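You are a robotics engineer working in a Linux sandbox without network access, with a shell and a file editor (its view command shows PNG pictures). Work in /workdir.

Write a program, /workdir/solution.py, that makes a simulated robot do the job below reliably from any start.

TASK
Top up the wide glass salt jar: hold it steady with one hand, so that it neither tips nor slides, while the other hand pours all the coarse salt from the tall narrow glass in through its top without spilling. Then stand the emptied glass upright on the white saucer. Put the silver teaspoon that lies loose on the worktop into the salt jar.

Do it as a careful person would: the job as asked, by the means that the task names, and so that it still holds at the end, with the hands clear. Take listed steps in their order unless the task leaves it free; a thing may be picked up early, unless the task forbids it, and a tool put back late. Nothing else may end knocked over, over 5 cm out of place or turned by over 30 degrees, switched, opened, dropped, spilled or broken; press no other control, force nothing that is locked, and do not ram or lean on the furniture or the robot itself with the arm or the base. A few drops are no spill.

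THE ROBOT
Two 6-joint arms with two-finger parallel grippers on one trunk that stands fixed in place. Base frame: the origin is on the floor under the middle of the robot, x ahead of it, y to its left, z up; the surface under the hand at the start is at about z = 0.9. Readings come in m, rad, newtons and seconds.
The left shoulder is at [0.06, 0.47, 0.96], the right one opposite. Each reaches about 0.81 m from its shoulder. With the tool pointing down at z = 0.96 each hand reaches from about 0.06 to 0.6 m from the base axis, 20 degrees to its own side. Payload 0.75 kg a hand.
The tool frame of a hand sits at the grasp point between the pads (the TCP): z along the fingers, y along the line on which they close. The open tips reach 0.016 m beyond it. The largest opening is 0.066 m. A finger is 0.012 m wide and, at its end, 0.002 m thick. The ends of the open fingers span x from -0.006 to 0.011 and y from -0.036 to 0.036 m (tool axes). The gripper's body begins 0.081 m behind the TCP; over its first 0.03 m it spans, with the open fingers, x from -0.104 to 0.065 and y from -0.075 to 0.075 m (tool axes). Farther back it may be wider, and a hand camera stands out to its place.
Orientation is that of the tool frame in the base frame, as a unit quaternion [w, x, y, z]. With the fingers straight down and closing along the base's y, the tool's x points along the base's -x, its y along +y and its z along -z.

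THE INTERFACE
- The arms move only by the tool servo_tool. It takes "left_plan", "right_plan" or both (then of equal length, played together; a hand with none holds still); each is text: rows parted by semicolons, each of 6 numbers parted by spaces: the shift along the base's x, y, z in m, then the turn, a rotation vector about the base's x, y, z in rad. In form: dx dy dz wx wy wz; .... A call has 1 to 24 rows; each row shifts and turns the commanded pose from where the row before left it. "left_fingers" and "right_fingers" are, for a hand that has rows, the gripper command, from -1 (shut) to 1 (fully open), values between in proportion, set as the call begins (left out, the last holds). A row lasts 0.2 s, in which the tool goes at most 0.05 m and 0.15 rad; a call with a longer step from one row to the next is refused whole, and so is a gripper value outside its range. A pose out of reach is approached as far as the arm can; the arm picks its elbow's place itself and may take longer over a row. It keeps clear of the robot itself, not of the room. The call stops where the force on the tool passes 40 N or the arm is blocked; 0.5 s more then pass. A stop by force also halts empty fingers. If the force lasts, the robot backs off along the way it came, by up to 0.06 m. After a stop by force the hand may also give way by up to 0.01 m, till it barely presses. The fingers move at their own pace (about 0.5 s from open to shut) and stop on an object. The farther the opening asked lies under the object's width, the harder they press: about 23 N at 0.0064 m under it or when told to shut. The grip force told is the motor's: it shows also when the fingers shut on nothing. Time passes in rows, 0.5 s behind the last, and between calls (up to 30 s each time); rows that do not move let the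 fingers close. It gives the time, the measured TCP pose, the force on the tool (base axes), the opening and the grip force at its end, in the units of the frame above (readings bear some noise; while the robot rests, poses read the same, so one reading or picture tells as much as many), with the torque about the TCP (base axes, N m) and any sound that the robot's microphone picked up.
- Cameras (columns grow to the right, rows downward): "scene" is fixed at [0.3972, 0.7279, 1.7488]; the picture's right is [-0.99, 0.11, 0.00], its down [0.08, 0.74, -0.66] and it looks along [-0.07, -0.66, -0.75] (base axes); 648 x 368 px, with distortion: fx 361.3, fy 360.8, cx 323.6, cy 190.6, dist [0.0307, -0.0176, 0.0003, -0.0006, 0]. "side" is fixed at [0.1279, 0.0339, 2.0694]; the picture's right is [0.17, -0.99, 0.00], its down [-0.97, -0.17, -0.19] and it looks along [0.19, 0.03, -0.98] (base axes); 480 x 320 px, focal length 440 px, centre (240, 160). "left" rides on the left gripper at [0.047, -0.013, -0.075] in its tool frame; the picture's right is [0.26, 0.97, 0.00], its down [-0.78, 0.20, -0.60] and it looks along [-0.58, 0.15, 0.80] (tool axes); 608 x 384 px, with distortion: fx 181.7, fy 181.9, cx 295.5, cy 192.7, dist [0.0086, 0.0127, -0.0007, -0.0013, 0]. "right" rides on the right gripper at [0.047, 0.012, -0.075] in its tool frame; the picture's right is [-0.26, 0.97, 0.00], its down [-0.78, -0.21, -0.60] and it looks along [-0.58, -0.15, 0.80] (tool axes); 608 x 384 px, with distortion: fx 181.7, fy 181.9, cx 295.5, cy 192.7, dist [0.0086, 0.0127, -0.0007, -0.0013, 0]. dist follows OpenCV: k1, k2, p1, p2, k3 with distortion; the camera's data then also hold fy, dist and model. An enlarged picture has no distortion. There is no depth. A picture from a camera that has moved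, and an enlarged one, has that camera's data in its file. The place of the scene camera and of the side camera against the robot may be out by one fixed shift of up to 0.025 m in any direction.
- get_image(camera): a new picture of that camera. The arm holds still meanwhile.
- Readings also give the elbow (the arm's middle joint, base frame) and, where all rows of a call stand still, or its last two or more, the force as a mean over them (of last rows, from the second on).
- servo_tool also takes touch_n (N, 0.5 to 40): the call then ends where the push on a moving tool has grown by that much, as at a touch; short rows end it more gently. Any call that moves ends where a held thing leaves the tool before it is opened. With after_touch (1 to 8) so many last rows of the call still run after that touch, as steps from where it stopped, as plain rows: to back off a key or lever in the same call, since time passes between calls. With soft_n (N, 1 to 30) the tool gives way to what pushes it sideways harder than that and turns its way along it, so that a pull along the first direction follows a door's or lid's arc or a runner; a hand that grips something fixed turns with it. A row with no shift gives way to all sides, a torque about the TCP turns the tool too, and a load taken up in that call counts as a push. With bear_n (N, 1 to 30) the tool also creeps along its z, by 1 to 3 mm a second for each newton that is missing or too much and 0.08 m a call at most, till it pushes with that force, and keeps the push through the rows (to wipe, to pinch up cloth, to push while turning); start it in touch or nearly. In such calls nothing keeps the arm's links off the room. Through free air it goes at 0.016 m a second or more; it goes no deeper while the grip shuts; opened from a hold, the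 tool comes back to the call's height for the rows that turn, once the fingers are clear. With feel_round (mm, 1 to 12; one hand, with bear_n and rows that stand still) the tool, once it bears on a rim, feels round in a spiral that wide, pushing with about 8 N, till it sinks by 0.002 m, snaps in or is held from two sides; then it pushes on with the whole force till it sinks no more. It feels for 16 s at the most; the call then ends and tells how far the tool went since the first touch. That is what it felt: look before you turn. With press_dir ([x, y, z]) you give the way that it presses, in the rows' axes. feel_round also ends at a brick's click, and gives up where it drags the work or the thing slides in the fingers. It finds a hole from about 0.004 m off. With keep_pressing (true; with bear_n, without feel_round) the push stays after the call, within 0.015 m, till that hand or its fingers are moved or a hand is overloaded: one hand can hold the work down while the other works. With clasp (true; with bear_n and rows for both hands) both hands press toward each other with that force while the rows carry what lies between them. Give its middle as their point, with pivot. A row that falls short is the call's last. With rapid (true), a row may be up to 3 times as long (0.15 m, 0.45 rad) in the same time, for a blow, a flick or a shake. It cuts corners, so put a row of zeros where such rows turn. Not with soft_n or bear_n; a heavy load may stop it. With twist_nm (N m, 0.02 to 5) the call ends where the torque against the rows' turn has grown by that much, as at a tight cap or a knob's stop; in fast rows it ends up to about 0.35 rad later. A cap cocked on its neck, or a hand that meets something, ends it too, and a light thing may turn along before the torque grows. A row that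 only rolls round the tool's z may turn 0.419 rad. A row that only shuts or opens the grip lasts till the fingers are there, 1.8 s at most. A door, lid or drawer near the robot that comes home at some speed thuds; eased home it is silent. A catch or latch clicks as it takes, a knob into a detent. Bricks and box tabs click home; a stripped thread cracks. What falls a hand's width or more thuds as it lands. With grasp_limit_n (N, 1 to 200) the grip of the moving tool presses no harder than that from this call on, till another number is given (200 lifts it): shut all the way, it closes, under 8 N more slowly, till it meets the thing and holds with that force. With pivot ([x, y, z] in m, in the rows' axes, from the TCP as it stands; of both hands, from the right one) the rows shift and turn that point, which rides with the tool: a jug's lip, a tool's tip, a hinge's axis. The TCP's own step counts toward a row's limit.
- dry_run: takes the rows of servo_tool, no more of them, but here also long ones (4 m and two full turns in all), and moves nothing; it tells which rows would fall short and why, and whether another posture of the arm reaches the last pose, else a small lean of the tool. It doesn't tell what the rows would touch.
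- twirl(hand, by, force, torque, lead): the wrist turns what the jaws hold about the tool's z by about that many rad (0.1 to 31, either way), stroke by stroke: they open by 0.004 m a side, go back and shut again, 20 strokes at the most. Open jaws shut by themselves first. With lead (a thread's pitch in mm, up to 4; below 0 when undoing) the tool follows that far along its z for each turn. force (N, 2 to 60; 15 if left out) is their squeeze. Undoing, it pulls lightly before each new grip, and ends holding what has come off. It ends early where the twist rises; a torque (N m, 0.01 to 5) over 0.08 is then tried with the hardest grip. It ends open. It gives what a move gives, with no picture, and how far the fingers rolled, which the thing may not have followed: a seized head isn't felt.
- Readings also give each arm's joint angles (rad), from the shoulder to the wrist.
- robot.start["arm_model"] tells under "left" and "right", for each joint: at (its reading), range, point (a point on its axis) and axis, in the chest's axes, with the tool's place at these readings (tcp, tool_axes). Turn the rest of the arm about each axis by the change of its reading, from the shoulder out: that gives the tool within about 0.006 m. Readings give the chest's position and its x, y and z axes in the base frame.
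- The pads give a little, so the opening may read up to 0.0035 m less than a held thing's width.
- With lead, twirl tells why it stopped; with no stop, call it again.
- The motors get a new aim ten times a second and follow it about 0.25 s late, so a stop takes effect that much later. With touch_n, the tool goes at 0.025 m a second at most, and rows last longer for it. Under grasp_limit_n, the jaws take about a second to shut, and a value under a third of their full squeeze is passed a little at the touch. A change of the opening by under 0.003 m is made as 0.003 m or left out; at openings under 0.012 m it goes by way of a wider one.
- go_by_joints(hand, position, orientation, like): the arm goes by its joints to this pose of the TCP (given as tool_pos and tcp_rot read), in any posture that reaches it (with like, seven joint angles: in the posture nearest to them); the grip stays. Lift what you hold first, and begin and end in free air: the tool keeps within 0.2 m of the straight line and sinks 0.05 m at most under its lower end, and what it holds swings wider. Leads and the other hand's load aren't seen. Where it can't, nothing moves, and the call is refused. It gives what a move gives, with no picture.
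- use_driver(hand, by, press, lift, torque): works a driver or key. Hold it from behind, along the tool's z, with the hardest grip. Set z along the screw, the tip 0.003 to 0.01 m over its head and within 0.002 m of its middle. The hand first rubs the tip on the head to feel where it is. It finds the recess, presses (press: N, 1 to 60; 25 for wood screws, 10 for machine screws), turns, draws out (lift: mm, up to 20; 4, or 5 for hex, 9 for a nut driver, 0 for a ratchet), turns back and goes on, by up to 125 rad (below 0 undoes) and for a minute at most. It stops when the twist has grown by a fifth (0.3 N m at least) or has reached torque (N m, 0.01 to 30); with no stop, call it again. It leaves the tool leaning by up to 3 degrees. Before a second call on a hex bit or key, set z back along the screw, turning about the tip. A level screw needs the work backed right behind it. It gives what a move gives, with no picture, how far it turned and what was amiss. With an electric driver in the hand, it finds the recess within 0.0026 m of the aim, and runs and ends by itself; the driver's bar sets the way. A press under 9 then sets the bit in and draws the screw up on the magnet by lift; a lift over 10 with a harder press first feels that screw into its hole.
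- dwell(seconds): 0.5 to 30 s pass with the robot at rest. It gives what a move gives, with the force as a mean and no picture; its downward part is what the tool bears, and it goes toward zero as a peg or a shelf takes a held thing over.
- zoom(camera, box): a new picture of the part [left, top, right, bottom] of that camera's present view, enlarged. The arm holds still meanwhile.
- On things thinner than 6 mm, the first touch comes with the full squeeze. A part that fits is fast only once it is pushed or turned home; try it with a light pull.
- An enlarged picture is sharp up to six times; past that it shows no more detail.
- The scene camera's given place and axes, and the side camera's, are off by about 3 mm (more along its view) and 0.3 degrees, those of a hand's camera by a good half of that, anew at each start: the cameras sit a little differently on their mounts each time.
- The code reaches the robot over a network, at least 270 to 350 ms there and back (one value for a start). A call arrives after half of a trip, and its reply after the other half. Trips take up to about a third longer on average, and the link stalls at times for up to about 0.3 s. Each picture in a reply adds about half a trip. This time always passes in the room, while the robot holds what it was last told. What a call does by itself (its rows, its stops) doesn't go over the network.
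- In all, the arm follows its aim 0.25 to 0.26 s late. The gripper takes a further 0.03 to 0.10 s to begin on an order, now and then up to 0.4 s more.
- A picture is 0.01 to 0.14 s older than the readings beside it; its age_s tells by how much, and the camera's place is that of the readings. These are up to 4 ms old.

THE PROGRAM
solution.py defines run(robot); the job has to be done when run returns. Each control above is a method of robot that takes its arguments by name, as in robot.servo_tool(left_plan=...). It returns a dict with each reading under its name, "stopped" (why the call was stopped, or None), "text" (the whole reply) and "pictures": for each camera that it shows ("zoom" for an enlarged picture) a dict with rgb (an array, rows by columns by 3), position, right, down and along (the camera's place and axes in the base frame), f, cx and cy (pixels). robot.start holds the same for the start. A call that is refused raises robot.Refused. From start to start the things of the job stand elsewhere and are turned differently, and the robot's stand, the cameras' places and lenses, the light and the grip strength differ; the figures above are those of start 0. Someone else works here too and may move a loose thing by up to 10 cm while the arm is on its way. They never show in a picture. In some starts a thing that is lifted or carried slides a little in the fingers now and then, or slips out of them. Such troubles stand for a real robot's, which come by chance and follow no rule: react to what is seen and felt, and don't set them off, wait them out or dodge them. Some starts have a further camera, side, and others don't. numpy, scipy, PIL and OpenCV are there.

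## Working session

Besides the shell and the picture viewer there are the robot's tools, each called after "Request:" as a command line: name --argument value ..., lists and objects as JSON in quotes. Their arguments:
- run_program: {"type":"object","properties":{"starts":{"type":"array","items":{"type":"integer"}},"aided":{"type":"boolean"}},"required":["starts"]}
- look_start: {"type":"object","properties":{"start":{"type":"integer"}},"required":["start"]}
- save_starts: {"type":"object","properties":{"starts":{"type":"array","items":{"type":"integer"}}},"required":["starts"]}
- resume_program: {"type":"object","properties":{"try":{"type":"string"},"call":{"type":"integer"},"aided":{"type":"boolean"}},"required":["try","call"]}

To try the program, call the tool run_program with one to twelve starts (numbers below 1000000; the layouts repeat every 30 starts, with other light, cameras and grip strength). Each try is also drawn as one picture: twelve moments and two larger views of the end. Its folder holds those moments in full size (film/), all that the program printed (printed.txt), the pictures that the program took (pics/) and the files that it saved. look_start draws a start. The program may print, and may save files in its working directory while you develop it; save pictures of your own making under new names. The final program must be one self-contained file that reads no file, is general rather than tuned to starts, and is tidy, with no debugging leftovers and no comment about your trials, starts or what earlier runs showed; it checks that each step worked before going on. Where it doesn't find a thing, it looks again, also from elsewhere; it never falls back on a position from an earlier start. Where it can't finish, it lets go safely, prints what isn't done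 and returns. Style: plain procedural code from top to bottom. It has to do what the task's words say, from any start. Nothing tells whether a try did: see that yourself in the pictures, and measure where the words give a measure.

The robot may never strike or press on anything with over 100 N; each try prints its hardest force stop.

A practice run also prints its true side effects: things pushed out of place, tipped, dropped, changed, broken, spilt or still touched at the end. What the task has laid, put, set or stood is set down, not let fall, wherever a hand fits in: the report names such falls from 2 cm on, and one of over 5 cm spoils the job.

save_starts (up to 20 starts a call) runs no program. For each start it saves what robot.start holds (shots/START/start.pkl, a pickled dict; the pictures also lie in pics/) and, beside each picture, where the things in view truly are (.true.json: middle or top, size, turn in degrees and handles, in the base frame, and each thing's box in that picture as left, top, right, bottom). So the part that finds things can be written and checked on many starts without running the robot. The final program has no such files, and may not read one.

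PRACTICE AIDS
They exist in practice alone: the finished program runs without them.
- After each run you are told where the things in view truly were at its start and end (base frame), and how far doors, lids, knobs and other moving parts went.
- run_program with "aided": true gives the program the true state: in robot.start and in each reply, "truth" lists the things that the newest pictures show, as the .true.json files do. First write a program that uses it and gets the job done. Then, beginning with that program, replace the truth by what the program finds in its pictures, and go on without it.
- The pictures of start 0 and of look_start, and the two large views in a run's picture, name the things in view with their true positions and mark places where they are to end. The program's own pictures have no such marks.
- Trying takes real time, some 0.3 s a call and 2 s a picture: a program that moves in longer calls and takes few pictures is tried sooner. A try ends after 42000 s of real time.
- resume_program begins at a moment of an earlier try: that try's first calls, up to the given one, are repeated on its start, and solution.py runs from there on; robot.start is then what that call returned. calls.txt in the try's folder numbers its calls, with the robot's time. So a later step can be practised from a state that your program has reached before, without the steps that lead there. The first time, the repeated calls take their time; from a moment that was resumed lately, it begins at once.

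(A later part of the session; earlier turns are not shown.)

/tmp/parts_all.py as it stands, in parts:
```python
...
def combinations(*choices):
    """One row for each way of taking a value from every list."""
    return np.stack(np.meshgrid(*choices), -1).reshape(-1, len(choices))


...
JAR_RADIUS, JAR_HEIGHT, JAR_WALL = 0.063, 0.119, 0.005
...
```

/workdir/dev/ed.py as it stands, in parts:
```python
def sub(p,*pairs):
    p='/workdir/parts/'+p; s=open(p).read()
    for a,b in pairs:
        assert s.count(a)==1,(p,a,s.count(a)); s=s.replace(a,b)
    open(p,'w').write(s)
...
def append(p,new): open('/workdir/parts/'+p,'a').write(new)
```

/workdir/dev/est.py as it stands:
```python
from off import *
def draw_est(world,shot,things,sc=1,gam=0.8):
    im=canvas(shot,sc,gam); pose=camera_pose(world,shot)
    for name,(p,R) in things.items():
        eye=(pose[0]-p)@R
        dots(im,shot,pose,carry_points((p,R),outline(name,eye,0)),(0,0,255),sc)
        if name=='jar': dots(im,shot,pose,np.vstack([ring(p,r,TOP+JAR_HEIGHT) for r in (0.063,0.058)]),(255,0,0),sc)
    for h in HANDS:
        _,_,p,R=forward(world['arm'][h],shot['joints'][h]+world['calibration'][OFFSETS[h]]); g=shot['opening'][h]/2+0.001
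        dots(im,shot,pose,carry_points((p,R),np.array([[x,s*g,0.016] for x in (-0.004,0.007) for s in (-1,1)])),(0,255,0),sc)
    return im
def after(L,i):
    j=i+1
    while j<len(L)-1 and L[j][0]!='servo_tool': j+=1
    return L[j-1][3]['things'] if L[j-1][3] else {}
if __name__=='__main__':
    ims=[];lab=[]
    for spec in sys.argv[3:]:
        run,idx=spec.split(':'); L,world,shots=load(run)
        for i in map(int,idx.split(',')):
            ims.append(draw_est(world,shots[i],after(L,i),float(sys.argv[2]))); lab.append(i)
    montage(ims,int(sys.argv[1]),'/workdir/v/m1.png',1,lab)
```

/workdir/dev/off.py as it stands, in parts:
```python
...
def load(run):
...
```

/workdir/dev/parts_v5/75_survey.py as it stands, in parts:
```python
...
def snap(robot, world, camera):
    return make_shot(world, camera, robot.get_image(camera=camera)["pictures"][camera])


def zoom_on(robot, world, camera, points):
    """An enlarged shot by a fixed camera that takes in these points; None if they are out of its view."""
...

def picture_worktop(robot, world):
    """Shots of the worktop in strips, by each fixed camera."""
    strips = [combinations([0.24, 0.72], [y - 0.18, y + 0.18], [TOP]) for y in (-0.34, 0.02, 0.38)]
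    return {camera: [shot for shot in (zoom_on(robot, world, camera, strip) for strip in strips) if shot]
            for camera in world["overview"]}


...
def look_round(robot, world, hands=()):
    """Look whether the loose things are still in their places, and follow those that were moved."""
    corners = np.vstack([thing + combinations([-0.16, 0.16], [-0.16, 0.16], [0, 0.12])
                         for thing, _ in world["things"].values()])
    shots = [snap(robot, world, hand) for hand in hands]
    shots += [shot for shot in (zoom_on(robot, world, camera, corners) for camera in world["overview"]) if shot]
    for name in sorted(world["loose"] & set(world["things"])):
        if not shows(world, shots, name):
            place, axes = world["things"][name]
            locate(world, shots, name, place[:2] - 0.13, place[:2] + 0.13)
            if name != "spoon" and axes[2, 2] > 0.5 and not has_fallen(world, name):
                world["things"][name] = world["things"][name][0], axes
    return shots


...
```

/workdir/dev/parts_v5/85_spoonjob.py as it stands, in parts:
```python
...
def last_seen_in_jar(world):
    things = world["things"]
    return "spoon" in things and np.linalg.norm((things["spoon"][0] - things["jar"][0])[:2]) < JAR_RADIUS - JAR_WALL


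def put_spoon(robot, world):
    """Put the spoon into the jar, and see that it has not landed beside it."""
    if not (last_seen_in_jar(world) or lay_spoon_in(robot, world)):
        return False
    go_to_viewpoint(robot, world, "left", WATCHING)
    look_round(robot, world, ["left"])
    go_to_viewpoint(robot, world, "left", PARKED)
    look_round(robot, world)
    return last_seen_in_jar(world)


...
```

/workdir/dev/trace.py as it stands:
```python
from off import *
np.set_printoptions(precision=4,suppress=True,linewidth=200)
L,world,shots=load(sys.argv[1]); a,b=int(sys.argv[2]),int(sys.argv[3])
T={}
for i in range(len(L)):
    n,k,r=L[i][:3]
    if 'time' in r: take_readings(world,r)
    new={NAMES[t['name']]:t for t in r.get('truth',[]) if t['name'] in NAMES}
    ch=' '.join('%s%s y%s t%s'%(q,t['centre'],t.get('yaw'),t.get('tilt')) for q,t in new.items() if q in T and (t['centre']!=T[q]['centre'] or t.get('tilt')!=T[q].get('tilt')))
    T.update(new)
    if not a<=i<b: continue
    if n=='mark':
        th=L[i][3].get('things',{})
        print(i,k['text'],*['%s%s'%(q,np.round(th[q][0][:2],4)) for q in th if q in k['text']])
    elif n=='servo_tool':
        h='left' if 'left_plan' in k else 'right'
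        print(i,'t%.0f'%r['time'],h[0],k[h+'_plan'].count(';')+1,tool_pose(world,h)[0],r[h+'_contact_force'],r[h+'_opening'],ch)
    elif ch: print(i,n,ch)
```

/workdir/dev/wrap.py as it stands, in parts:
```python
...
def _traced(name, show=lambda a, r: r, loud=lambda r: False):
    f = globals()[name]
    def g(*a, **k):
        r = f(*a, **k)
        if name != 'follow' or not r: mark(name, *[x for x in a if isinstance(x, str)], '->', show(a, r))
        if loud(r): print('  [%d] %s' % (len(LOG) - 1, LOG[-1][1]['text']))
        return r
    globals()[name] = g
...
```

View /workdir/v/m1.png

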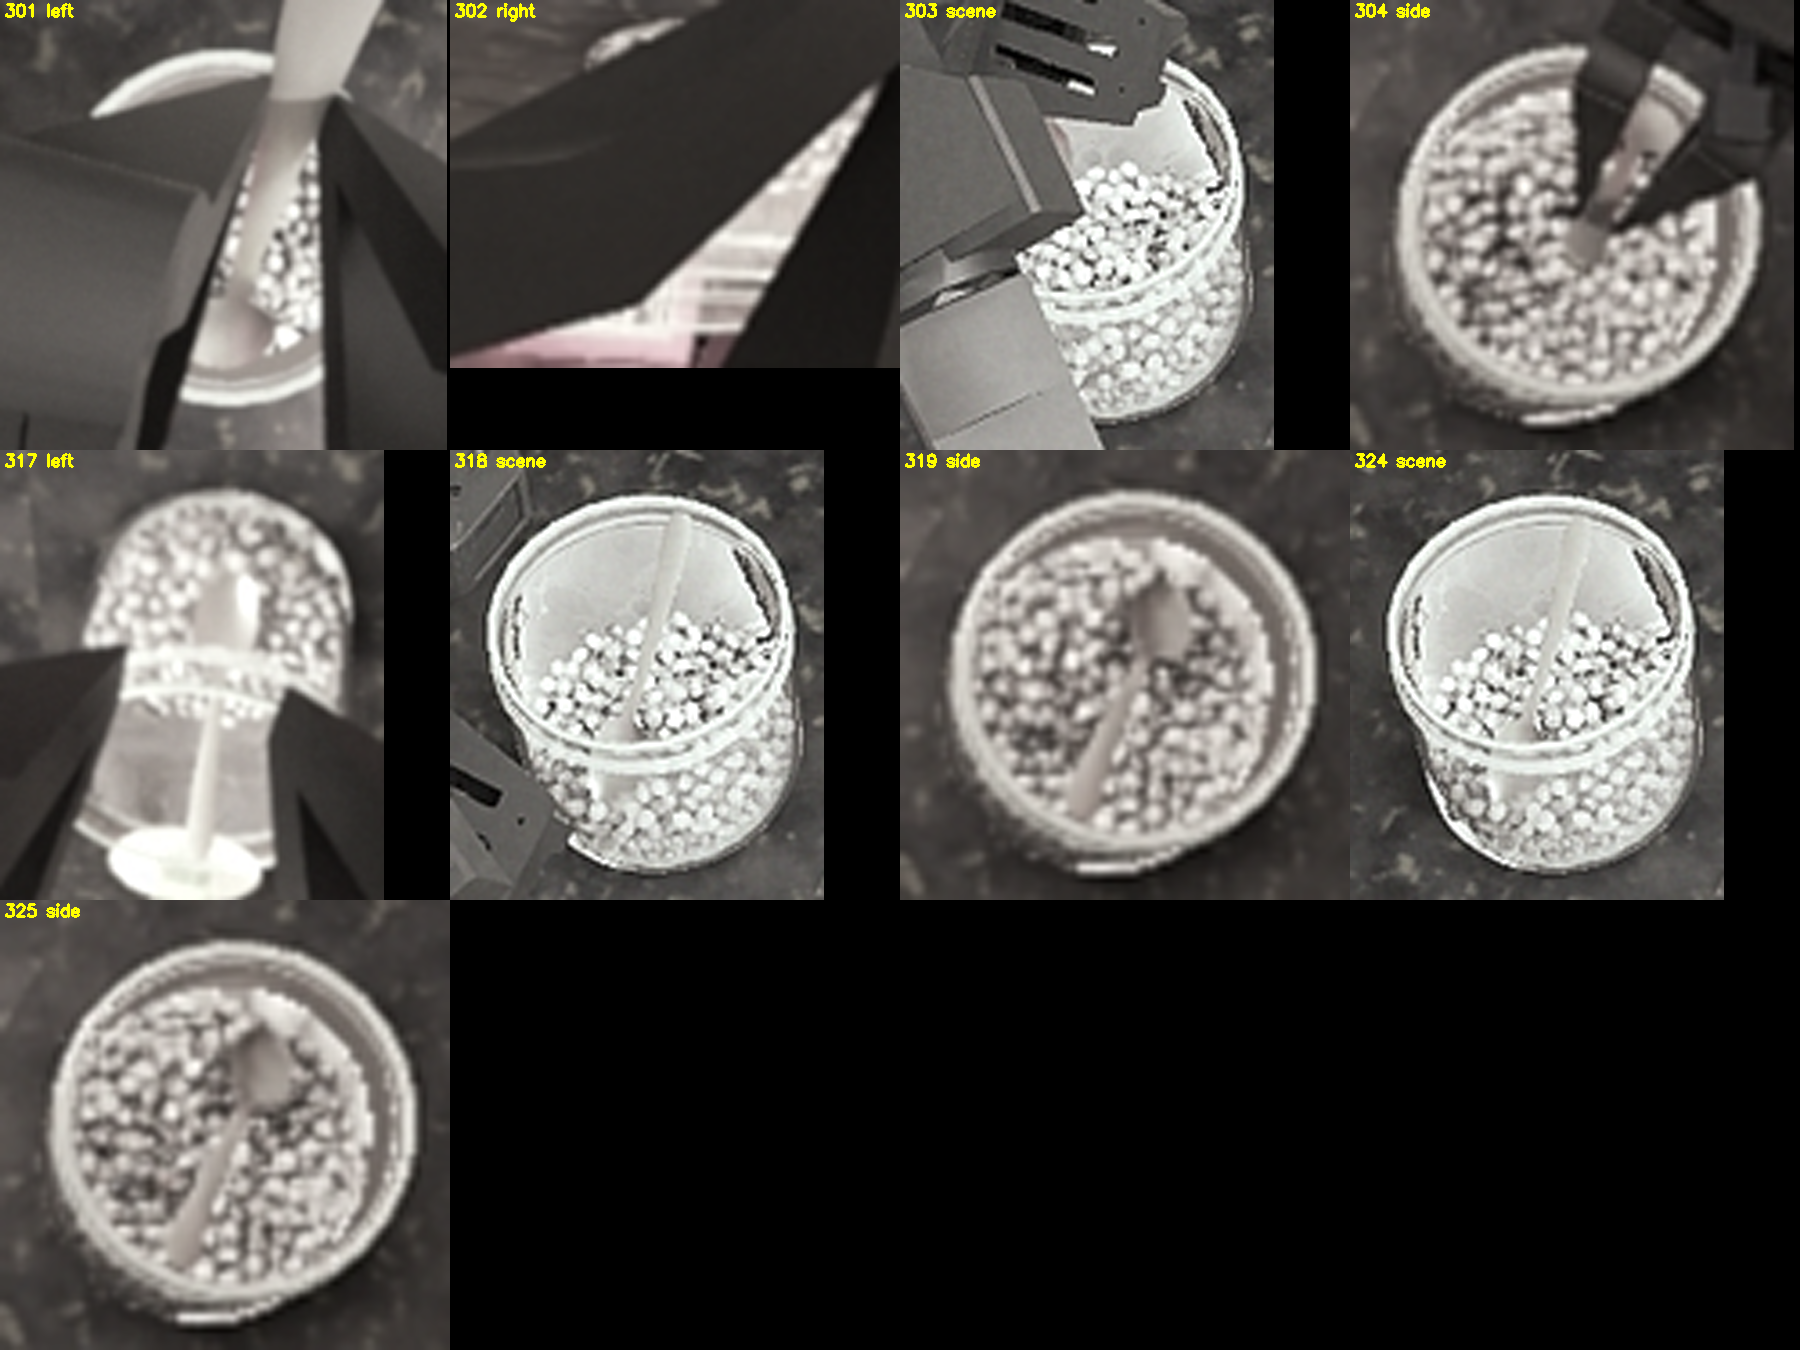

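```bash
cd /workdir; python3 - <<'EOF'
import pickle
L=pickle.load(open('/workdir/runs/034_start136/log.pkl','rb'))
print([ (e[0],e[1]) for e in L[-8:] if e[0]=='zoom'])
EOF
cat > solution.py <<'EOF'
def run(robot):
    for i in range(16):
        r = robot.get_image(camera="side")
        for t in r.get("truth", []):
            if "spoon" in t["name"] and "tea" in t["name"]:
                print(r["time"], {k: v for k, v in t.items() if k not in ("name", "box")})
        robot.dwell(seconds=0.5 if i < 8 else 4)
EOF
```

```text
[('zoom', {'camera': 'scene', 'box': [137, 61, 391, 333]}), ('zoom', {'camera': 'side', 'box': [154, 49, 394, 320]})]
```

Request:
resume_program --try "034_start136" --call 207 --aided true

```text
start 136: the program crashed; ended at 485 s after 1 calls; force stops 0; side effects: teaspoon does not stay where it was left; picture: runs/035_start136/film.png
truly, at the start (base frame, m): salt jar middle [0.433, 0.051, 0.959], turned -80.0 degrees; beer glass middle [0.582, -0.211, 0.963], turned 89.0 degrees; saucer middle [0.45, -0.208, 0.907], turned -8.0 degrees; long teaspoon middle [0.366, 0.196, 0.904], turned -32.0 degrees; dishwasher start button middle [0.238, -0.359, 0.783], slid to -0.0 (shut 0.0, open 0.002); washer programme dial middle [0.192, 0.641, 0.793], turned to 0.0 degrees (shut 0.0, open 270.0); slotted turner middle [0.635, -0.475, 0.951], turned -49.0 degrees; saucepan middle [0.451, -0.802, 0.967], turned 75.0 degrees
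truly, at the end (base frame, m): salt jar middle [0.433, 0.051, 0.959], turned -80.0 degrees; beer glass middle [0.453, -0.209, 0.969], turned 96.0 degrees; saucer middle [0.45, -0.208, 0.907], turned -8.0 degrees; long teaspoon middle [0.437, 0.049, 0.974], turned 95.0 degrees; dishwasher delay button middle [0.238, -0.224, 0.783], slid to -0.0 (shut 0.0, open 0.002); dishwasher power button middle [0.238, 0.113, 0.783], slid to -0.0 (shut 0.0, open 0.002); dishwasher eco button middle [0.238, 0.069, 0.783], slid to -0.0 (shut 0.0, open 0.002); dishwasher start button middle [0.238, -0.359, 0.783], slid to -0.0 (shut 0.0, open 0.002); dishwasher auto button middle [0.238, 0.037, 0.783], slid to -0.0 (shut 0.0, open 0.002); dishwasher quick button middle [0.238, -0.027, 0.783], slid to -0.0 (shut 0.0, open 0.002); dishwasher intensive button middle [0.238, 0.005, 0.783], slid to -0.0 (shut 0.0, open 0.002)
truly, parts that move: dishwasher start button slides from 0 (shut) to 2 (open) mm: -0 at the start, -0 to -0 on the way, -0 at the end; washer programme dial turns from 0 (shut) to 270 (open) degrees: 0 at the start, 0 to 0 on the way, 0 at the end; dishwasher eco button slides from 0 (shut) to 2 (open) mm: -0 at the start, -0 to -0 on the way, -0 at the end; dishwasher auto button slides from 0 (shut) to 2 (open) mm: -0 at the start, -0 to -0 on the way, -0 at the end; tongs arm turns from 0 (shut) to 18 (open) degrees: 0.2 at the start, 0.2 to 0.2 on the way, 0.2 at the end; tongs lock ring slides from 0 (shut) to 6 (open) mm: 0 at the start, 0 to 0 on the way, 0 at the end; dishwasher delay button slides from 0 (shut) to 2 (open) mm: -0 at the start, -0 to -0 on the way, -0 at the end; dishwasher power button slides from 0 (shut) to 2 (open) mm: -0 at the start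, -0 to -0 on the way, -0 at the end
Traceback (most recent call last):
  File "solution.py", line 6, in run
    print(r["time"], {k: v for k, v in t.items() if k not in ("name", "box")})
          ~^^^^^^^^
KeyError: 'time'
```

```bash
cd /workdir; cat > solution.py <<'EOF'
def run(robot):
    now = 0
    for i in range(16):
        r = robot.zoom(camera="scene", box=[225, 180, 305, 270])
        for t in r.get("truth", []):
            if "teaspoon" in t["name"]:
                print(now, {k: v for k, v in t.items() if k not in ("name", "box")})
        now = robot.dwell(seconds=0.5 if i < 8 else 4)["time"]
EOF
```

```text
(no output)
```

Request:
resume_program --try "034_start136" --call 207 --aided true

```text
start 136: the program ran to its end; ended at 542 s after 32 calls; force stops 0; side effects: none; picture: runs/036_start136/film.png
truly, at the start (base frame, m): salt jar middle [0.433, 0.051, 0.959], turned -80.0 degrees; beer glass middle [0.582, -0.211, 0.963], turned 89.0 degrees; saucer middle [0.45, -0.208, 0.907], turned -8.0 degrees; long teaspoon middle [0.366, 0.196, 0.904], turned -32.0 degrees; dishwasher start button middle [0.238, -0.359, 0.783], slid to -0.0 (shut 0.0, open 0.002); washer programme dial middle [0.192, 0.641, 0.793], turned to 0.0 degrees (shut 0.0, open 270.0); slotted turner middle [0.635, -0.475, 0.951], turned -49.0 degrees; saucepan middle [0.451, -0.802, 0.967], turned 75.0 degrees
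truly, at the end (base frame, m): salt jar middle [0.433, 0.051, 0.959], turned -80.0 degrees; beer glass middle [0.453, -0.209, 0.969], turned 96.0 degrees; saucer middle [0.45, -0.208, 0.907], turned -8.0 degrees; long teaspoon middle [0.438, 0.051, 0.968], turned 96.0 degrees; dishwasher delay button middle [0.238, -0.224, 0.783], slid to -0.0 (shut 0.0, open 0.002); dishwasher power button middle [0.238, 0.113, 0.783], slid to -0.0 (shut 0.0, open 0.002); dishwasher eco button middle [0.238, 0.069, 0.783], slid to -0.0 (shut 0.0, open 0.002); dishwasher start button middle [0.238, -0.359, 0.783], slid to -0.0 (shut 0.0, open 0.002); dishwasher auto button middle [0.238, 0.037, 0.783], slid to -0.0 (shut 0.0, open 0.002); dishwasher quick button middle [0.238, -0.027, 0.783], slid to -0.0 (shut 0.0, open 0.002); dishwasher intensive button middle [0.238, 0.005, 0.783], slid to -0.0 (shut 0.0, open 0.002)
truly, parts that move: dishwasher start button slides from 0 (shut) to 2 (open) mm: -0 at the start, -0 to -0 on the way, -0 at the end; washer programme dial turns from 0 (shut) to 270 (open) degrees: 0 at the start, 0 to 0 on the way, 0 at the end; dishwasher delay button slides from 0 (shut) to 2 (open) mm: -0 at the start, -0 to -0 on the way, -0 at the end; dishwasher power button slides from 0 (shut) to 2 (open) mm: -0 at the start, -0 to -0 on the way, -0 at the end; dishwasher eco button slides from 0 (shut) to 2 (open) mm: -0 at the start, -0 to -0 on the way, -0 at the end; dishwasher auto button slides from 0 (shut) to 2 (open) mm: -0 at the start, -0 to -0 on the way, -0 at the end; dishwasher quick button slides from 0 (shut) to 2 (open) mm: -0 at the start, -0 to -0 on the way, -0 at the end; dishwasher intensive button slides from 0 (shut) to 2 (open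) mm: -0 at the start, -0 to -0 on the way, -0 at the end
0 {'centre': [0.437, 0.049, 0.974], 'size': [0.135, 0.028, 0.009], 'yaw': 95.0, 'tilt': 40, 'foot_top_z': [0.927, 1.021]}
486.5 {'centre': [0.437, 0.05, 0.974], 'size': [0.135, 0.028, 0.009], 'yaw': 95.0, 'tilt': 39, 'foot_top_z': [0.927, 1.021]}
488.4 {'centre': [0.437, 0.05, 0.974], 'size': [0.135, 0.028, 0.009], 'yaw': 95.0, 'tilt': 39, 'foot_top_z': [0.927, 1.021]}
490.3 {'centre': [0.437, 0.05, 0.973], 'size': [0.135, 0.028, 0.009], 'yaw': 95.0, 'tilt': 39, 'foot_top_z': [0.927, 1.02]}
492.1 {'centre': [0.437, 0.05, 0.973], 'size': [0.135, 0.028, 0.009], 'yaw': 95.0, 'tilt': 39, 'foot_top_z': [0.927, 1.02]}
494.0 {'centre': [0.437, 0.05, 0.973], 'size': [0.135, 0.028, 0.009], 'yaw': 95.0, 'tilt': 39, 'foot_top_z': [0.926, 1.019]}
495.8 {'centre': [0.437, 0.051, 0.973], 'size': [0.135, 0.028, 0.009], 'yaw': 95.0, 'tilt': 39, 'foot_top_z': [0.926, 1.019]}
497.6 {'centre': [0.437, 0.051, 0.972], 'size': [0.135, 0.028, 0.009], 'yaw': 95.0, 'tilt': 39, 'foot_top_z': [0.926, 1.018]}
499.5 {'centre': [0.437, 0.051, 0.972], 'size': [0.135, 0.028, 0.009], 'yaw': 95.0, 'tilt': 39, 'foot_top_z': [0.926, 1.018]}
504.9 {'centre': [0.437, 0.051, 0.971], 'size': [0.135, 0.028, 0.009], 'yaw': 95.0, 'tilt': 38, 'foot_top_z': [0.925, 1.016]}
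510.2 {'centre': [0.438, 0.051, 0.968], 'size': [0.135, 0.028, 0.009], 'yaw': 96.0, 'tilt': 37, 'foot_top_z': [0.924, 1.013]}
515.5 {'centre': [0.438, 0.051, 0.968], 'size': [0.135, 0.028, 0.009], 'yaw': 96.0, 'tilt': 37, 'foot_top_z': [0.924, 1.013]}
520.8 {'centre': [0.438, 0.051, 0.968], 'size': [0.135, 0.028, 0.009], 'yaw': 96.0, 'tilt': 37, 'foot_top_z': [0.924, 1.013]}
526.1 {'centre': [0.438, 0.051, 0.968], 'size': [0.135, 0.028, 0.009], 'yaw': 96.0, 'tilt': 37, 'foot_top_z': [0.924, 1.013]}
531.5 {'centre': [0.438, 0.051, 0.968], 'size': [0.135, 0.028, 0.009], 'yaw': 96.0, 'tilt': 37, 'foot_top_z': [0.924, 1.013]}
536.8 {'centre': [0.438, 0.051, 0.968], 'size': [0.135, 0.028, 0.009], 'yaw': 96.0, 'tilt': 37, 'foot_top_z': [0.924, 1.013]}
```

```bash
cd /workdir; ls runs/036_start136/pics | head -5; python3 - <<'EOF'
import cv2,numpy as np,glob
P=sorted(glob.glob('/workdir/runs/036_start136/pics/*zoom.png'))
I=[np.log(cv2.imread(f).astype(np.float32).mean(-1)+12) for f in P]; print(I[0].shape,len(I))
D=[]
for a,b in [(0,3),(3,6),(6,8),(8,9),(9,10),(10,11),(11,12),(12,14),(13,15)]:
    d=I[a]-I[b]; s=I[0].shape[1]/80
    e=np.abs(cv2.GaussianBlur(d,(0,0),0.5*s)-cv2.GaussianBlur(d,(0,0),4*s))
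    print(a,b,np.percentile(e,[50,90,99,99.9]).round(4),(e.max()/np.median(e)).round(1),d.mean().round(4))
    D.append((128+d*600).clip(0,255).astype(np.uint8))
D.append(cv2.imread(P[0],0))
cv2.imwrite('/workdir/v/m1.png',np.vstack([np.hstack(D[:5]),np.hstack(D[5:])]))
EOF
```

```text
246_zoom.json
246_zoom.png
247_zoom.json
247_zoom.png
249_zoom.json
(320, 480) 17Traceback (most recent call last):
  File "<stdin>", line 6, in <module>
ValueError: operands could not be broadcast together with shapes (320,480) (372,648) 
```

View /workdir/v/m1.png

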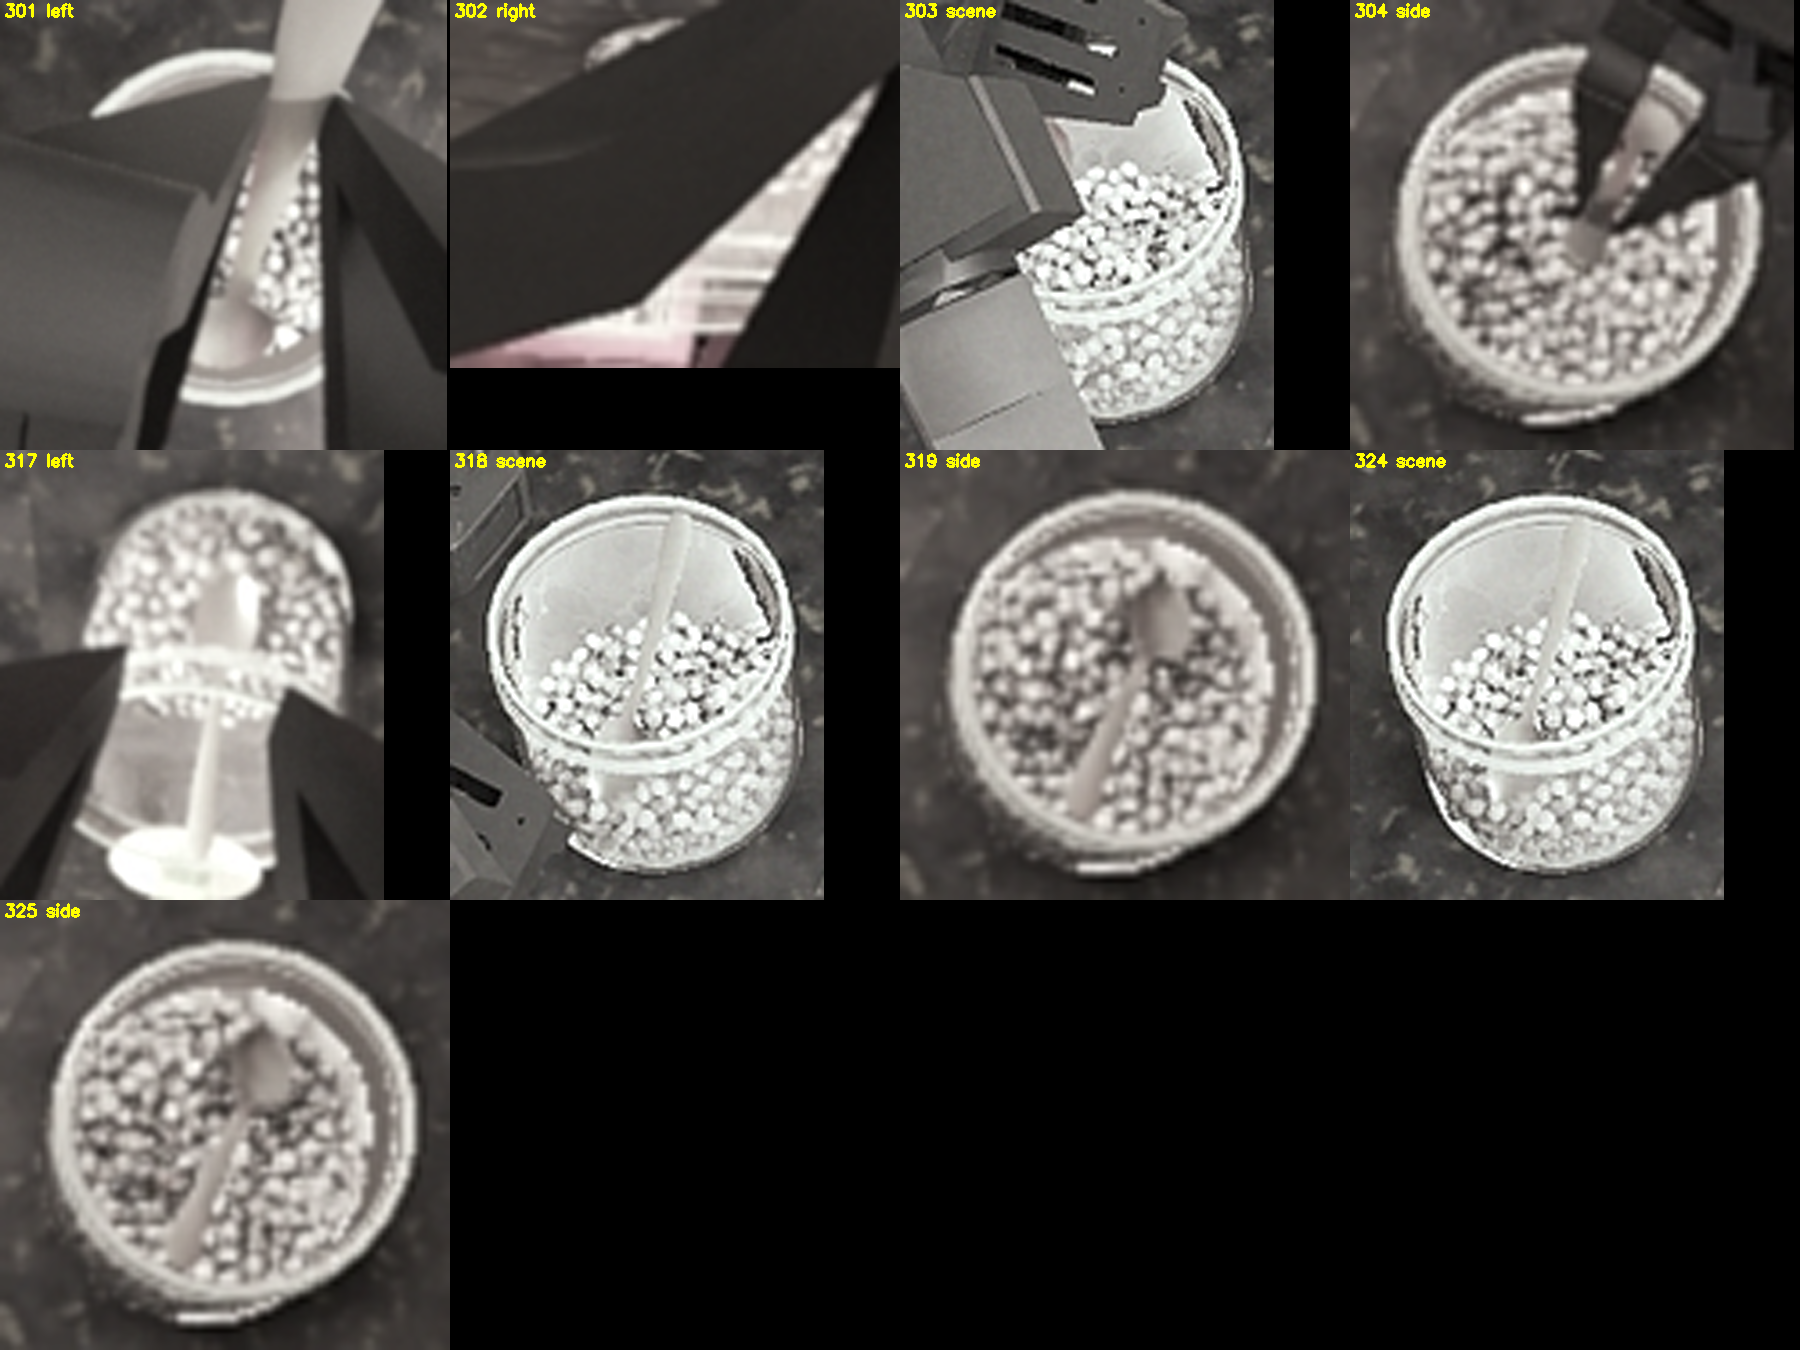

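```bash
cd /workdir; python3 - <<'EOF'
import cv2,numpy as np,glob
P=sorted(glob.glob('/workdir/runs/036_start136/pics/*zoom.png'))[1:]
I=[np.log(cv2.imread(f).astype(np.float32).mean(-1)+12) for f in P]; print(I[0].shape,len(I))
D=[]
for a,b in [(0,3),(3,6),(6,8),(8,9),(9,10),(10,11),(11,12),(12,14),(13,15)]:
    d=I[a]-I[b]; s=I[0].shape[0]/90
    e=np.abs(cv2.GaussianBlur(d,(0,0),0.5*s)-cv2.GaussianBlur(d,(0,0),4*s))
    print(a,b,np.percentile(e,[50,90,99,99.9]).round(4),(e.max()/np.median(e)).round(1),d.mean().round(4))
    D.append((128+d*600).clip(0,255).astype(np.uint8)[:,130:520])
D.append(cv2.imread(P[0],0)[:,130:520])
cv2.imwrite('/workdir/v/m1.png',np.vstack([np.hstack(D[:5]),np.hstack(D[5:])]))
EOF
```

```text
(372, 648) 16
0 3 [0.008  0.0333 0.0794 0.152 ] 44.4 -0.1819
3 6 [0.0049 0.0141 0.0376 0.1329] 63.5 -0.0
6 8 [0.0046 0.0131 0.0253 0.0627] 25.3 1e-04
8 9 [0.0048 0.0136 0.034  0.0983] 46.6 -0.0002
9 10 [0.0051 0.0146 0.049  0.1504] 84.2 -1e-04
10 11 [0.0041 0.0119 0.0205 0.0285] 11.7 1e-04
11 12 [0.0041 0.0121 0.0205 0.0269] 8.4 -0.0002
12 14 [0.0042 0.0122 0.0206 0.0288] 10.2 1e-04
13 15 [0.0042 0.0119 0.0206 0.0283] 12.9 0.0
```

View /workdir/v/m1.png

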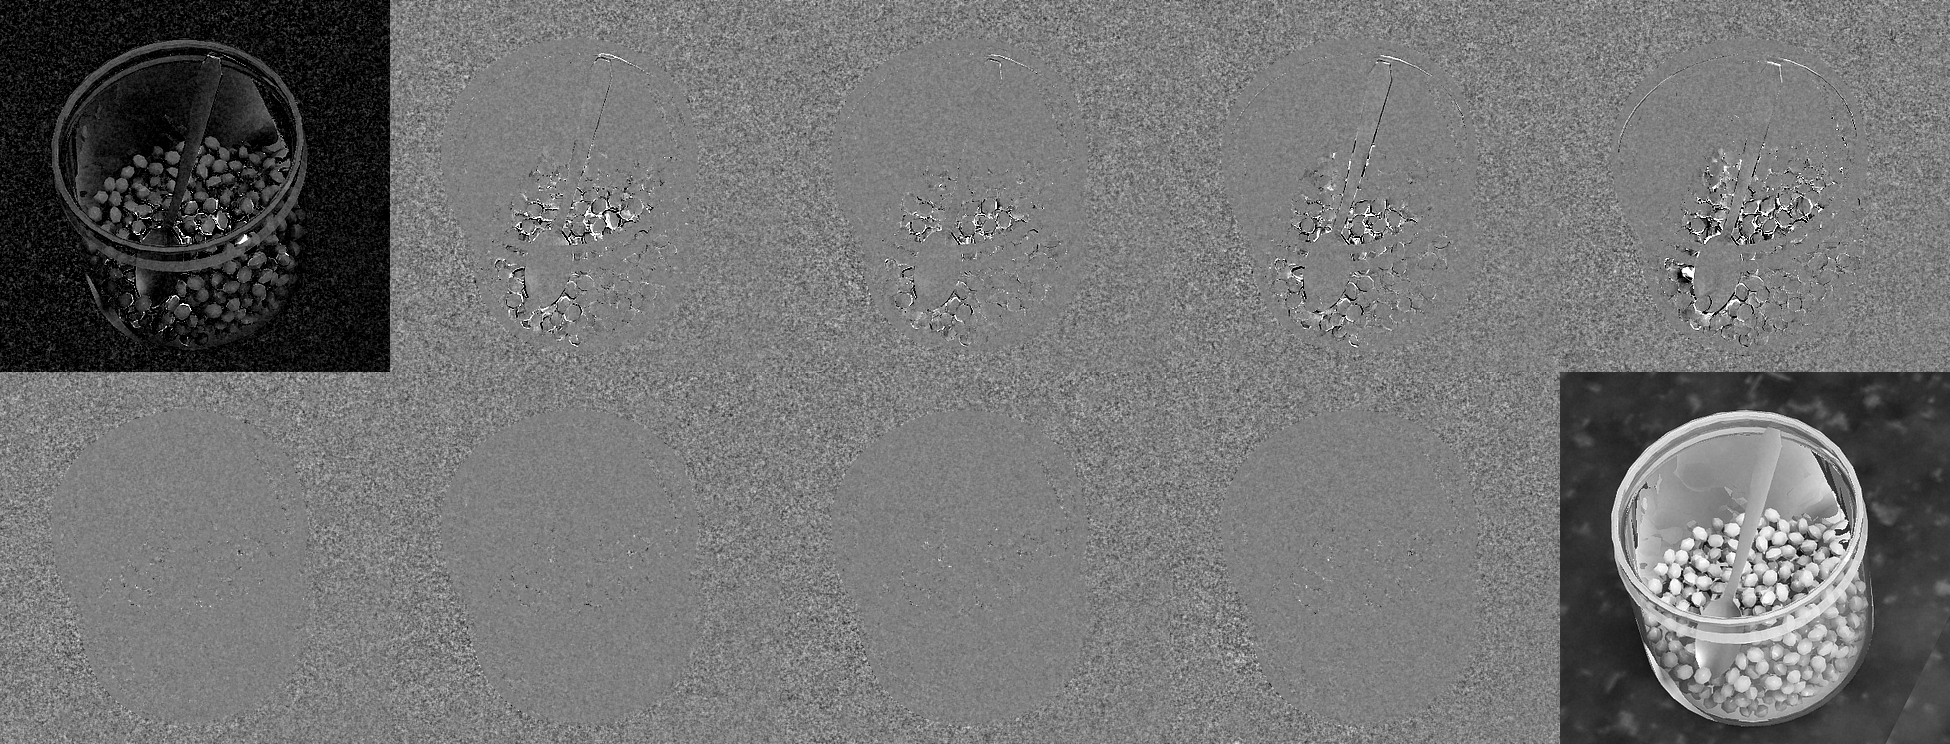

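```bash
cd /workdir; python3 - <<'EOF'
import cv2,numpy as np,glob
P=sorted(glob.glob('/workdir/runs/036_start136/pics/*zoom.png'))[1:]
I=[cv2.imread(f).astype(np.float32).mean(-1) for f in P]
for a,b in [(0,1),(1,2),(2,3),(3,6),(6,8),(8,9),(9,10),(10,11),(11,12),(12,14),(13,15)]:
    out=[]
    for s in (1,2,3):
        e=np.abs(cv2.GaussianBlur(I[a]-I[b],(0,0),s)); out.append((round(float(np.median(e)),2),round(float(np.percentile(e,99.8)/np.median(e)),1)))
    print(a,b,out)
EOF
```

```text
0 1 [(15.33, 2.4), (15.32, 2.2), (15.34, 2.2)]
1 2 [(0.86, 10.7), (0.48, 11.7), (0.34, 12.3)]
2 3 [(0.88, 14.2), (0.49, 16.3), (0.34, 17.8)]
3 6 [(0.89, 25.8), (0.51, 29.5), (0.36, 31.7)]
6 8 [(0.87, 15.2), (0.49, 15.5), (0.34, 15.2)]
8 9 [(0.88, 21.9), (0.5, 23.1), (0.35, 23.0)]
9 10 [(0.91, 31.0), (0.53, 33.8), (0.37, 34.9)]
10 11 [(0.82, 4.6), (0.46, 4.7), (0.31, 4.8)]
11 12 [(0.82, 4.6), (0.46, 4.6), (0.31, 4.6)]
12 14 [(0.83, 4.6), (0.47, 4.6), (0.32, 4.6)]
13 15 [(0.82, 4.6), (0.46, 4.5), (0.31, 4.5)]
```

```bash
cd /workdir/dev; python3 - <<'EOF'
from ed import *
sub('75_survey.py',("""def picture_worktop(robot, world):""","""def zoom_all(robot, world, points):
    return [shot for shot in (zoom_on(robot, world, camera, points) for camera in world["overview"]) if shot]


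def picture_worktop(robot, world):"""),
("""    shots = [snap(robot, world, hand) for hand in hands]
    shots += [shot for shot in (zoom_on(robot, world, camera, corners) for camera in world["overview"]) if shot]
""","""    shots = [snap(robot, world, hand) for hand in hands] + zoom_all(robot, world, corners)
"""))
sub('85_spoonjob.py',('''def put_spoon(robot, world):
    """Put the spoon into the jar, and see that it has not landed beside it."""
''','''def alike(one, other):
    """Whether two shots of the same view differ by no more than their grain."""
    change = np.exp(one["light"]) - np.exp(other["light"])
    change = np.abs(cv2.GaussianBlur(change, (0, 0), 1.5) - cv2.GaussianBlur(change, (0, 0), 8))
    return np.percentile(change, 99.8) < 7.5 * np.median(change)


def comes_to_rest(robot, world):
    """Watch the jar till the spoon no longer slides or sinks in the salt; False if it keeps moving."""
    corners = world["things"]["jar"][0] + combinations([-0.07, 0.07], [-0.07, 0.07], [0, JAR_HEIGHT])
    shots = zoom_all(robot, world, corners)
    for _ in range(10):
        robot.dwell(seconds=15)
        before, shots = shots, zoom_all(robot, world, corners)
        if all(map(alike, before, shots)):
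            return True
    return False


def put_spoon(robot, world):
    """Put the spoon into the jar, and see that it has not landed beside it and that it lies still."""
'''),
("""    look_round(robot, world)
    return last_seen_in_jar(world)
""","""    look_round(robot, world)
    return last_seen_in_jar(world) and comes_to_rest(robot, world)
"""))
EOF
cat >> wrap.py <<'EOF'
def _alike_show(a, r):
    change = np.exp(a[0]["light"]) - np.exp(a[1]["light"])
    change = np.abs(cv2.GaussianBlur(change, (0, 0), 1.5) - cv2.GaussianBlur(change, (0, 0), 8))
    return '%s %.1f (%.2f)' % (a[0]['camera'], np.percentile(change, 99.8) / np.median(change), np.median(change))
_traced('alike', _alike_show, lambda r: True)
EOF
python3 - <<'EOF'
from off import *
P=sorted(glob.glob('/workdir/runs/036_start136/pics/*zoom.png'))[1:]
I=[{'light':np.log(cv2.imread(f).astype(np.float32).mean(-1)+12)} for f in P]
print([(a,b,bool(alike(I[a],I[b]))) for a,b in [(0,1),(1,2),(2,3),(3,6),(6,8),(8,9),(9,10),(10,11),(11,12),(12,14),(13,15)]])
EOF
cd ..; awk 'length>120' parts/*.py; python3 dev/endv.py 034_start125 034_start127 034_start129 034_start130 034_start131 034_start134
```

```text
[(0, 1, False), (1, 2, False), (2, 3, False), (3, 6, False), (6, 8, False), (8, 9, False), (9, 10, False), (10, 11, True), (11, 12, True), (12, 14, True), (13, 15, True)]
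```

```bash
cd /workdir/dev; python3 trace.py 034_start131 150 200 | cut -c1-150 | grep -v "^[0-9]* t" ; echo; python3 trace.py 034_start131 375 450 | cut -c1-150 | grep -v "^[0-9]* t[0-9]"; echo; python3 trace.py 034_start140 390 520 | cut -c1-150 | grep -v "^[0-9]* t[0-9]"
```

```text
150 hold_jar -> True jar[0.3757 0.146 ]
151 plan_pour -> [30. -1. 13. 14.]
154 best_of -> [-1  0  1 14 -1] 0.77
157 best_of -> [  0   0   0 -10  -5] 0.78
160 best_of -> [  0   0   0 -10  -9] 0.74
163 best_of -> [-1 -1 63 69  7] 0.51
164 carry_glass -> False
165 pour_salt -> False
168 best_of -> [ 0  1  1 -2 -2] 0.65
171 best_of -> [ -3   2   0 -15   0] 0.60
174 best_of -> [ 0  0  0 -9 -1] 0.62
175 carry_glass -> True
195 sink_to_touch right -> True
196 lower_glass -> True
198 set_fingers right -> 0.0659

376 set_fingers left -> 0.03
378 travel left -> True
382 best_of -> [1 1 0] 0.75
383 close_look spoon -> True spoon[0.4212 0.3919]
384 come_to left spoon -> True spoon[0.4212 0.3919]
387 best_of -> [0 0 0] 0.75
388 close_look spoon -> True spoon[0.4211 0.3923]
393 sink_to_touch left -> True
395 set_fingers left -> 0.0
396 grip_thing left spoon -> False spoon[0.4211 0.3923]
397 take_spoon -> False spoon[0.4211 0.3923]
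398 put_spoon -> False spoon[0.4211 0.3923]
400 set_fingers left -> 0.024
406 recover -> None
407 plan_spoon -> True spoon[0.4211 0.3923]
409 set_fingers left -> 0.03
412 travel left -> True
416 best_of -> [ 0 -2 -4] 0.69
417 close_look spoon -> True spoon[0.4211 0.3908]
418 come_to left spoon -> True spoon[0.4211 0.3908]
421 best_of -> [0 0 0] 0.68
422 close_look spoon -> True spoon[0.421  0.3903]
431 sink_to_touch left -> True
433 set_fingers left -> 0.0097
434 grip_thing left spoon -> True
436 follow left -> False
437 take_spoon -> False
438 put_spoon -> False
440 set_fingers left -> 0.024
443 travel left -> True
446 travel left -> True
449 travel left -> True

396 sink_to_touch left -> True
398 set_fingers left -> 0.0106
399 grip_thing left spoon -> True
401 take_spoon -> True
403 follow left -> False
404 travel left -> False
405 put_spoon -> False
407 set_fingers left -> 0.024
410 travel left -> True
413 travel left -> True
416 travel left -> True
419 travel left -> True
423 travel left -> True
427 travel left -> True
431 travel left -> True
433 travel right -> True
436 travel right -> True
439 travel right -> True
442 travel right -> True
446 travel right -> True
450 travel right -> True
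454 travel right -> True
461 best_of -> [386 175   0] 0.81
462 search jar -> [0.3859 0.1745 0.9   ] [0. 0. 1.] 0.81
463 best_of -> [ 538  299 4655] 0.81
464 search spoon -> [0.5379 0.2989 0.9   ] [0. 0. 1.] 0.81
465 recover -> None
466 plan_spoon -> True spoon[0.5379 0.2989]
468 set_fingers left -> 0.0299
471 travel left -> True
475 best_of -> [1 1 0] 0.74
476 close_look spoon -> True spoon[0.5388 0.3003]
477 come_to left spoon -> True spoon[0.5388 0.3003]
481 best_of -> [0 0 0] 0.75
482 close_look spoon -> True spoon[0.5388 0.3005]
491 sink_to_touch left -> True
493 set_fingers left -> 0.0103
494 grip_thing left spoon -> True
496 take_spoon -> True
498 travel left -> True
503 still_there jar -> True jar[0.3859 0.1745]
509 set_fingers left -> 0.0244
512 travel left -> True
516 best_of -> [ 482  240 2159] 0.19
517 search spoon -> [0.4821 0.2397 0.9   ] [0. 0. 1.] 0.19 spoon[0.388  0.1762]
519 travel left -> True
```

```bash
cd /workdir/dev; python3 trace.py 034_start131 384 400 | cut -c1-150; python3 trace.py 034_start131 419 436 | cut -c1-150; python3 est.py 3 1 034_start131:386,402,420
```

```text
384 come_to left spoon -> True spoon[0.4212 0.3919]
385 t551 l 5 [0.4212 0.4258 0.9385] [2.2, -0.9, 7.1] 0.03 
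387 best_of -> [0 0 0] 0.75
388 close_look spoon -> True spoon[0.4211 0.3923]
389 t553 l 5 [0.4222 0.4256 0.9302] [1.6, 0.6, 13.4] 0.03 
390 t554 l 1 [0.4233 0.4254 0.9302] [1.2, 0.5, 15.2] 0.03 
391 t556 l 1 [0.4237 0.4253 0.9295] [4.1, 1.1, 18.3] 0.03 
392 t557 l 1 [0.4241 0.4253 0.9295] [-3.2, -0.7, 10.0] 0.03 
393 sink_to_touch left -> True
394 t558 l 1 [0.4237 0.4253 0.9295] [-2.2, -1.0, 9.7] 0.0 
395 set_fingers left -> 0.0
396 grip_thing left spoon -> False spoon[0.4211 0.3923]
397 take_spoon -> False spoon[0.4211 0.3923]
398 put_spoon -> False spoon[0.4211 0.3923]
399 t559 l 1 [0.4237 0.4252 0.9298] [-5.5, -0.4, 8.2] 0.024 
419 t588 l 5 [0.4204 0.4269 0.9362] [1.8, -0.6, 6.7] 0.03 
421 best_of -> [0 0 0] 0.68
422 close_look spoon -> True spoon[0.421  0.3903]
423 t590 l 5 [0.4209 0.4253 0.9236] [2.7, 0.6, 7.2] 0.03 
424 t592 l 1 [0.4208 0.425  0.9217] [2.7, 1.5, 6.5] 0.03 
425 t593 l 1 [0.4204 0.425  0.9199] [2.3, 0.7, 7.2] 0.03 
426 t594 l 1 [0.4203 0.4251 0.9171] [2.5, 1.1, 7.6] 0.03 
427 t595 l 1 [0.4206 0.4251 0.9152] [2.7, 1.3, 7.0] 0.03 
428 t596 l 1 [0.421  0.4251 0.9152] [0.0, 1.1, 12.3] 0.0302 
429 t597 l 1 [0.4212 0.4251 0.9152] [4.2, 1.8, 19.3] 0.0308 
430 t598 l 1 [0.4205 0.4252 0.9147] [-2.6, 1.8, 12.8] 0.0305 
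431 sink_to_touch left -> True
432 t599 l 1 [0.42   0.4248 0.9154] [-2.2, 1.7, 11.2] 0.0097 
433 set_fingers left -> 0.0097
434 grip_thing left spoon -> True
435 t602 l 8 [0.4212 0.4276 0.9653] [3.2, -0.9, 2.3] 0.0 
```

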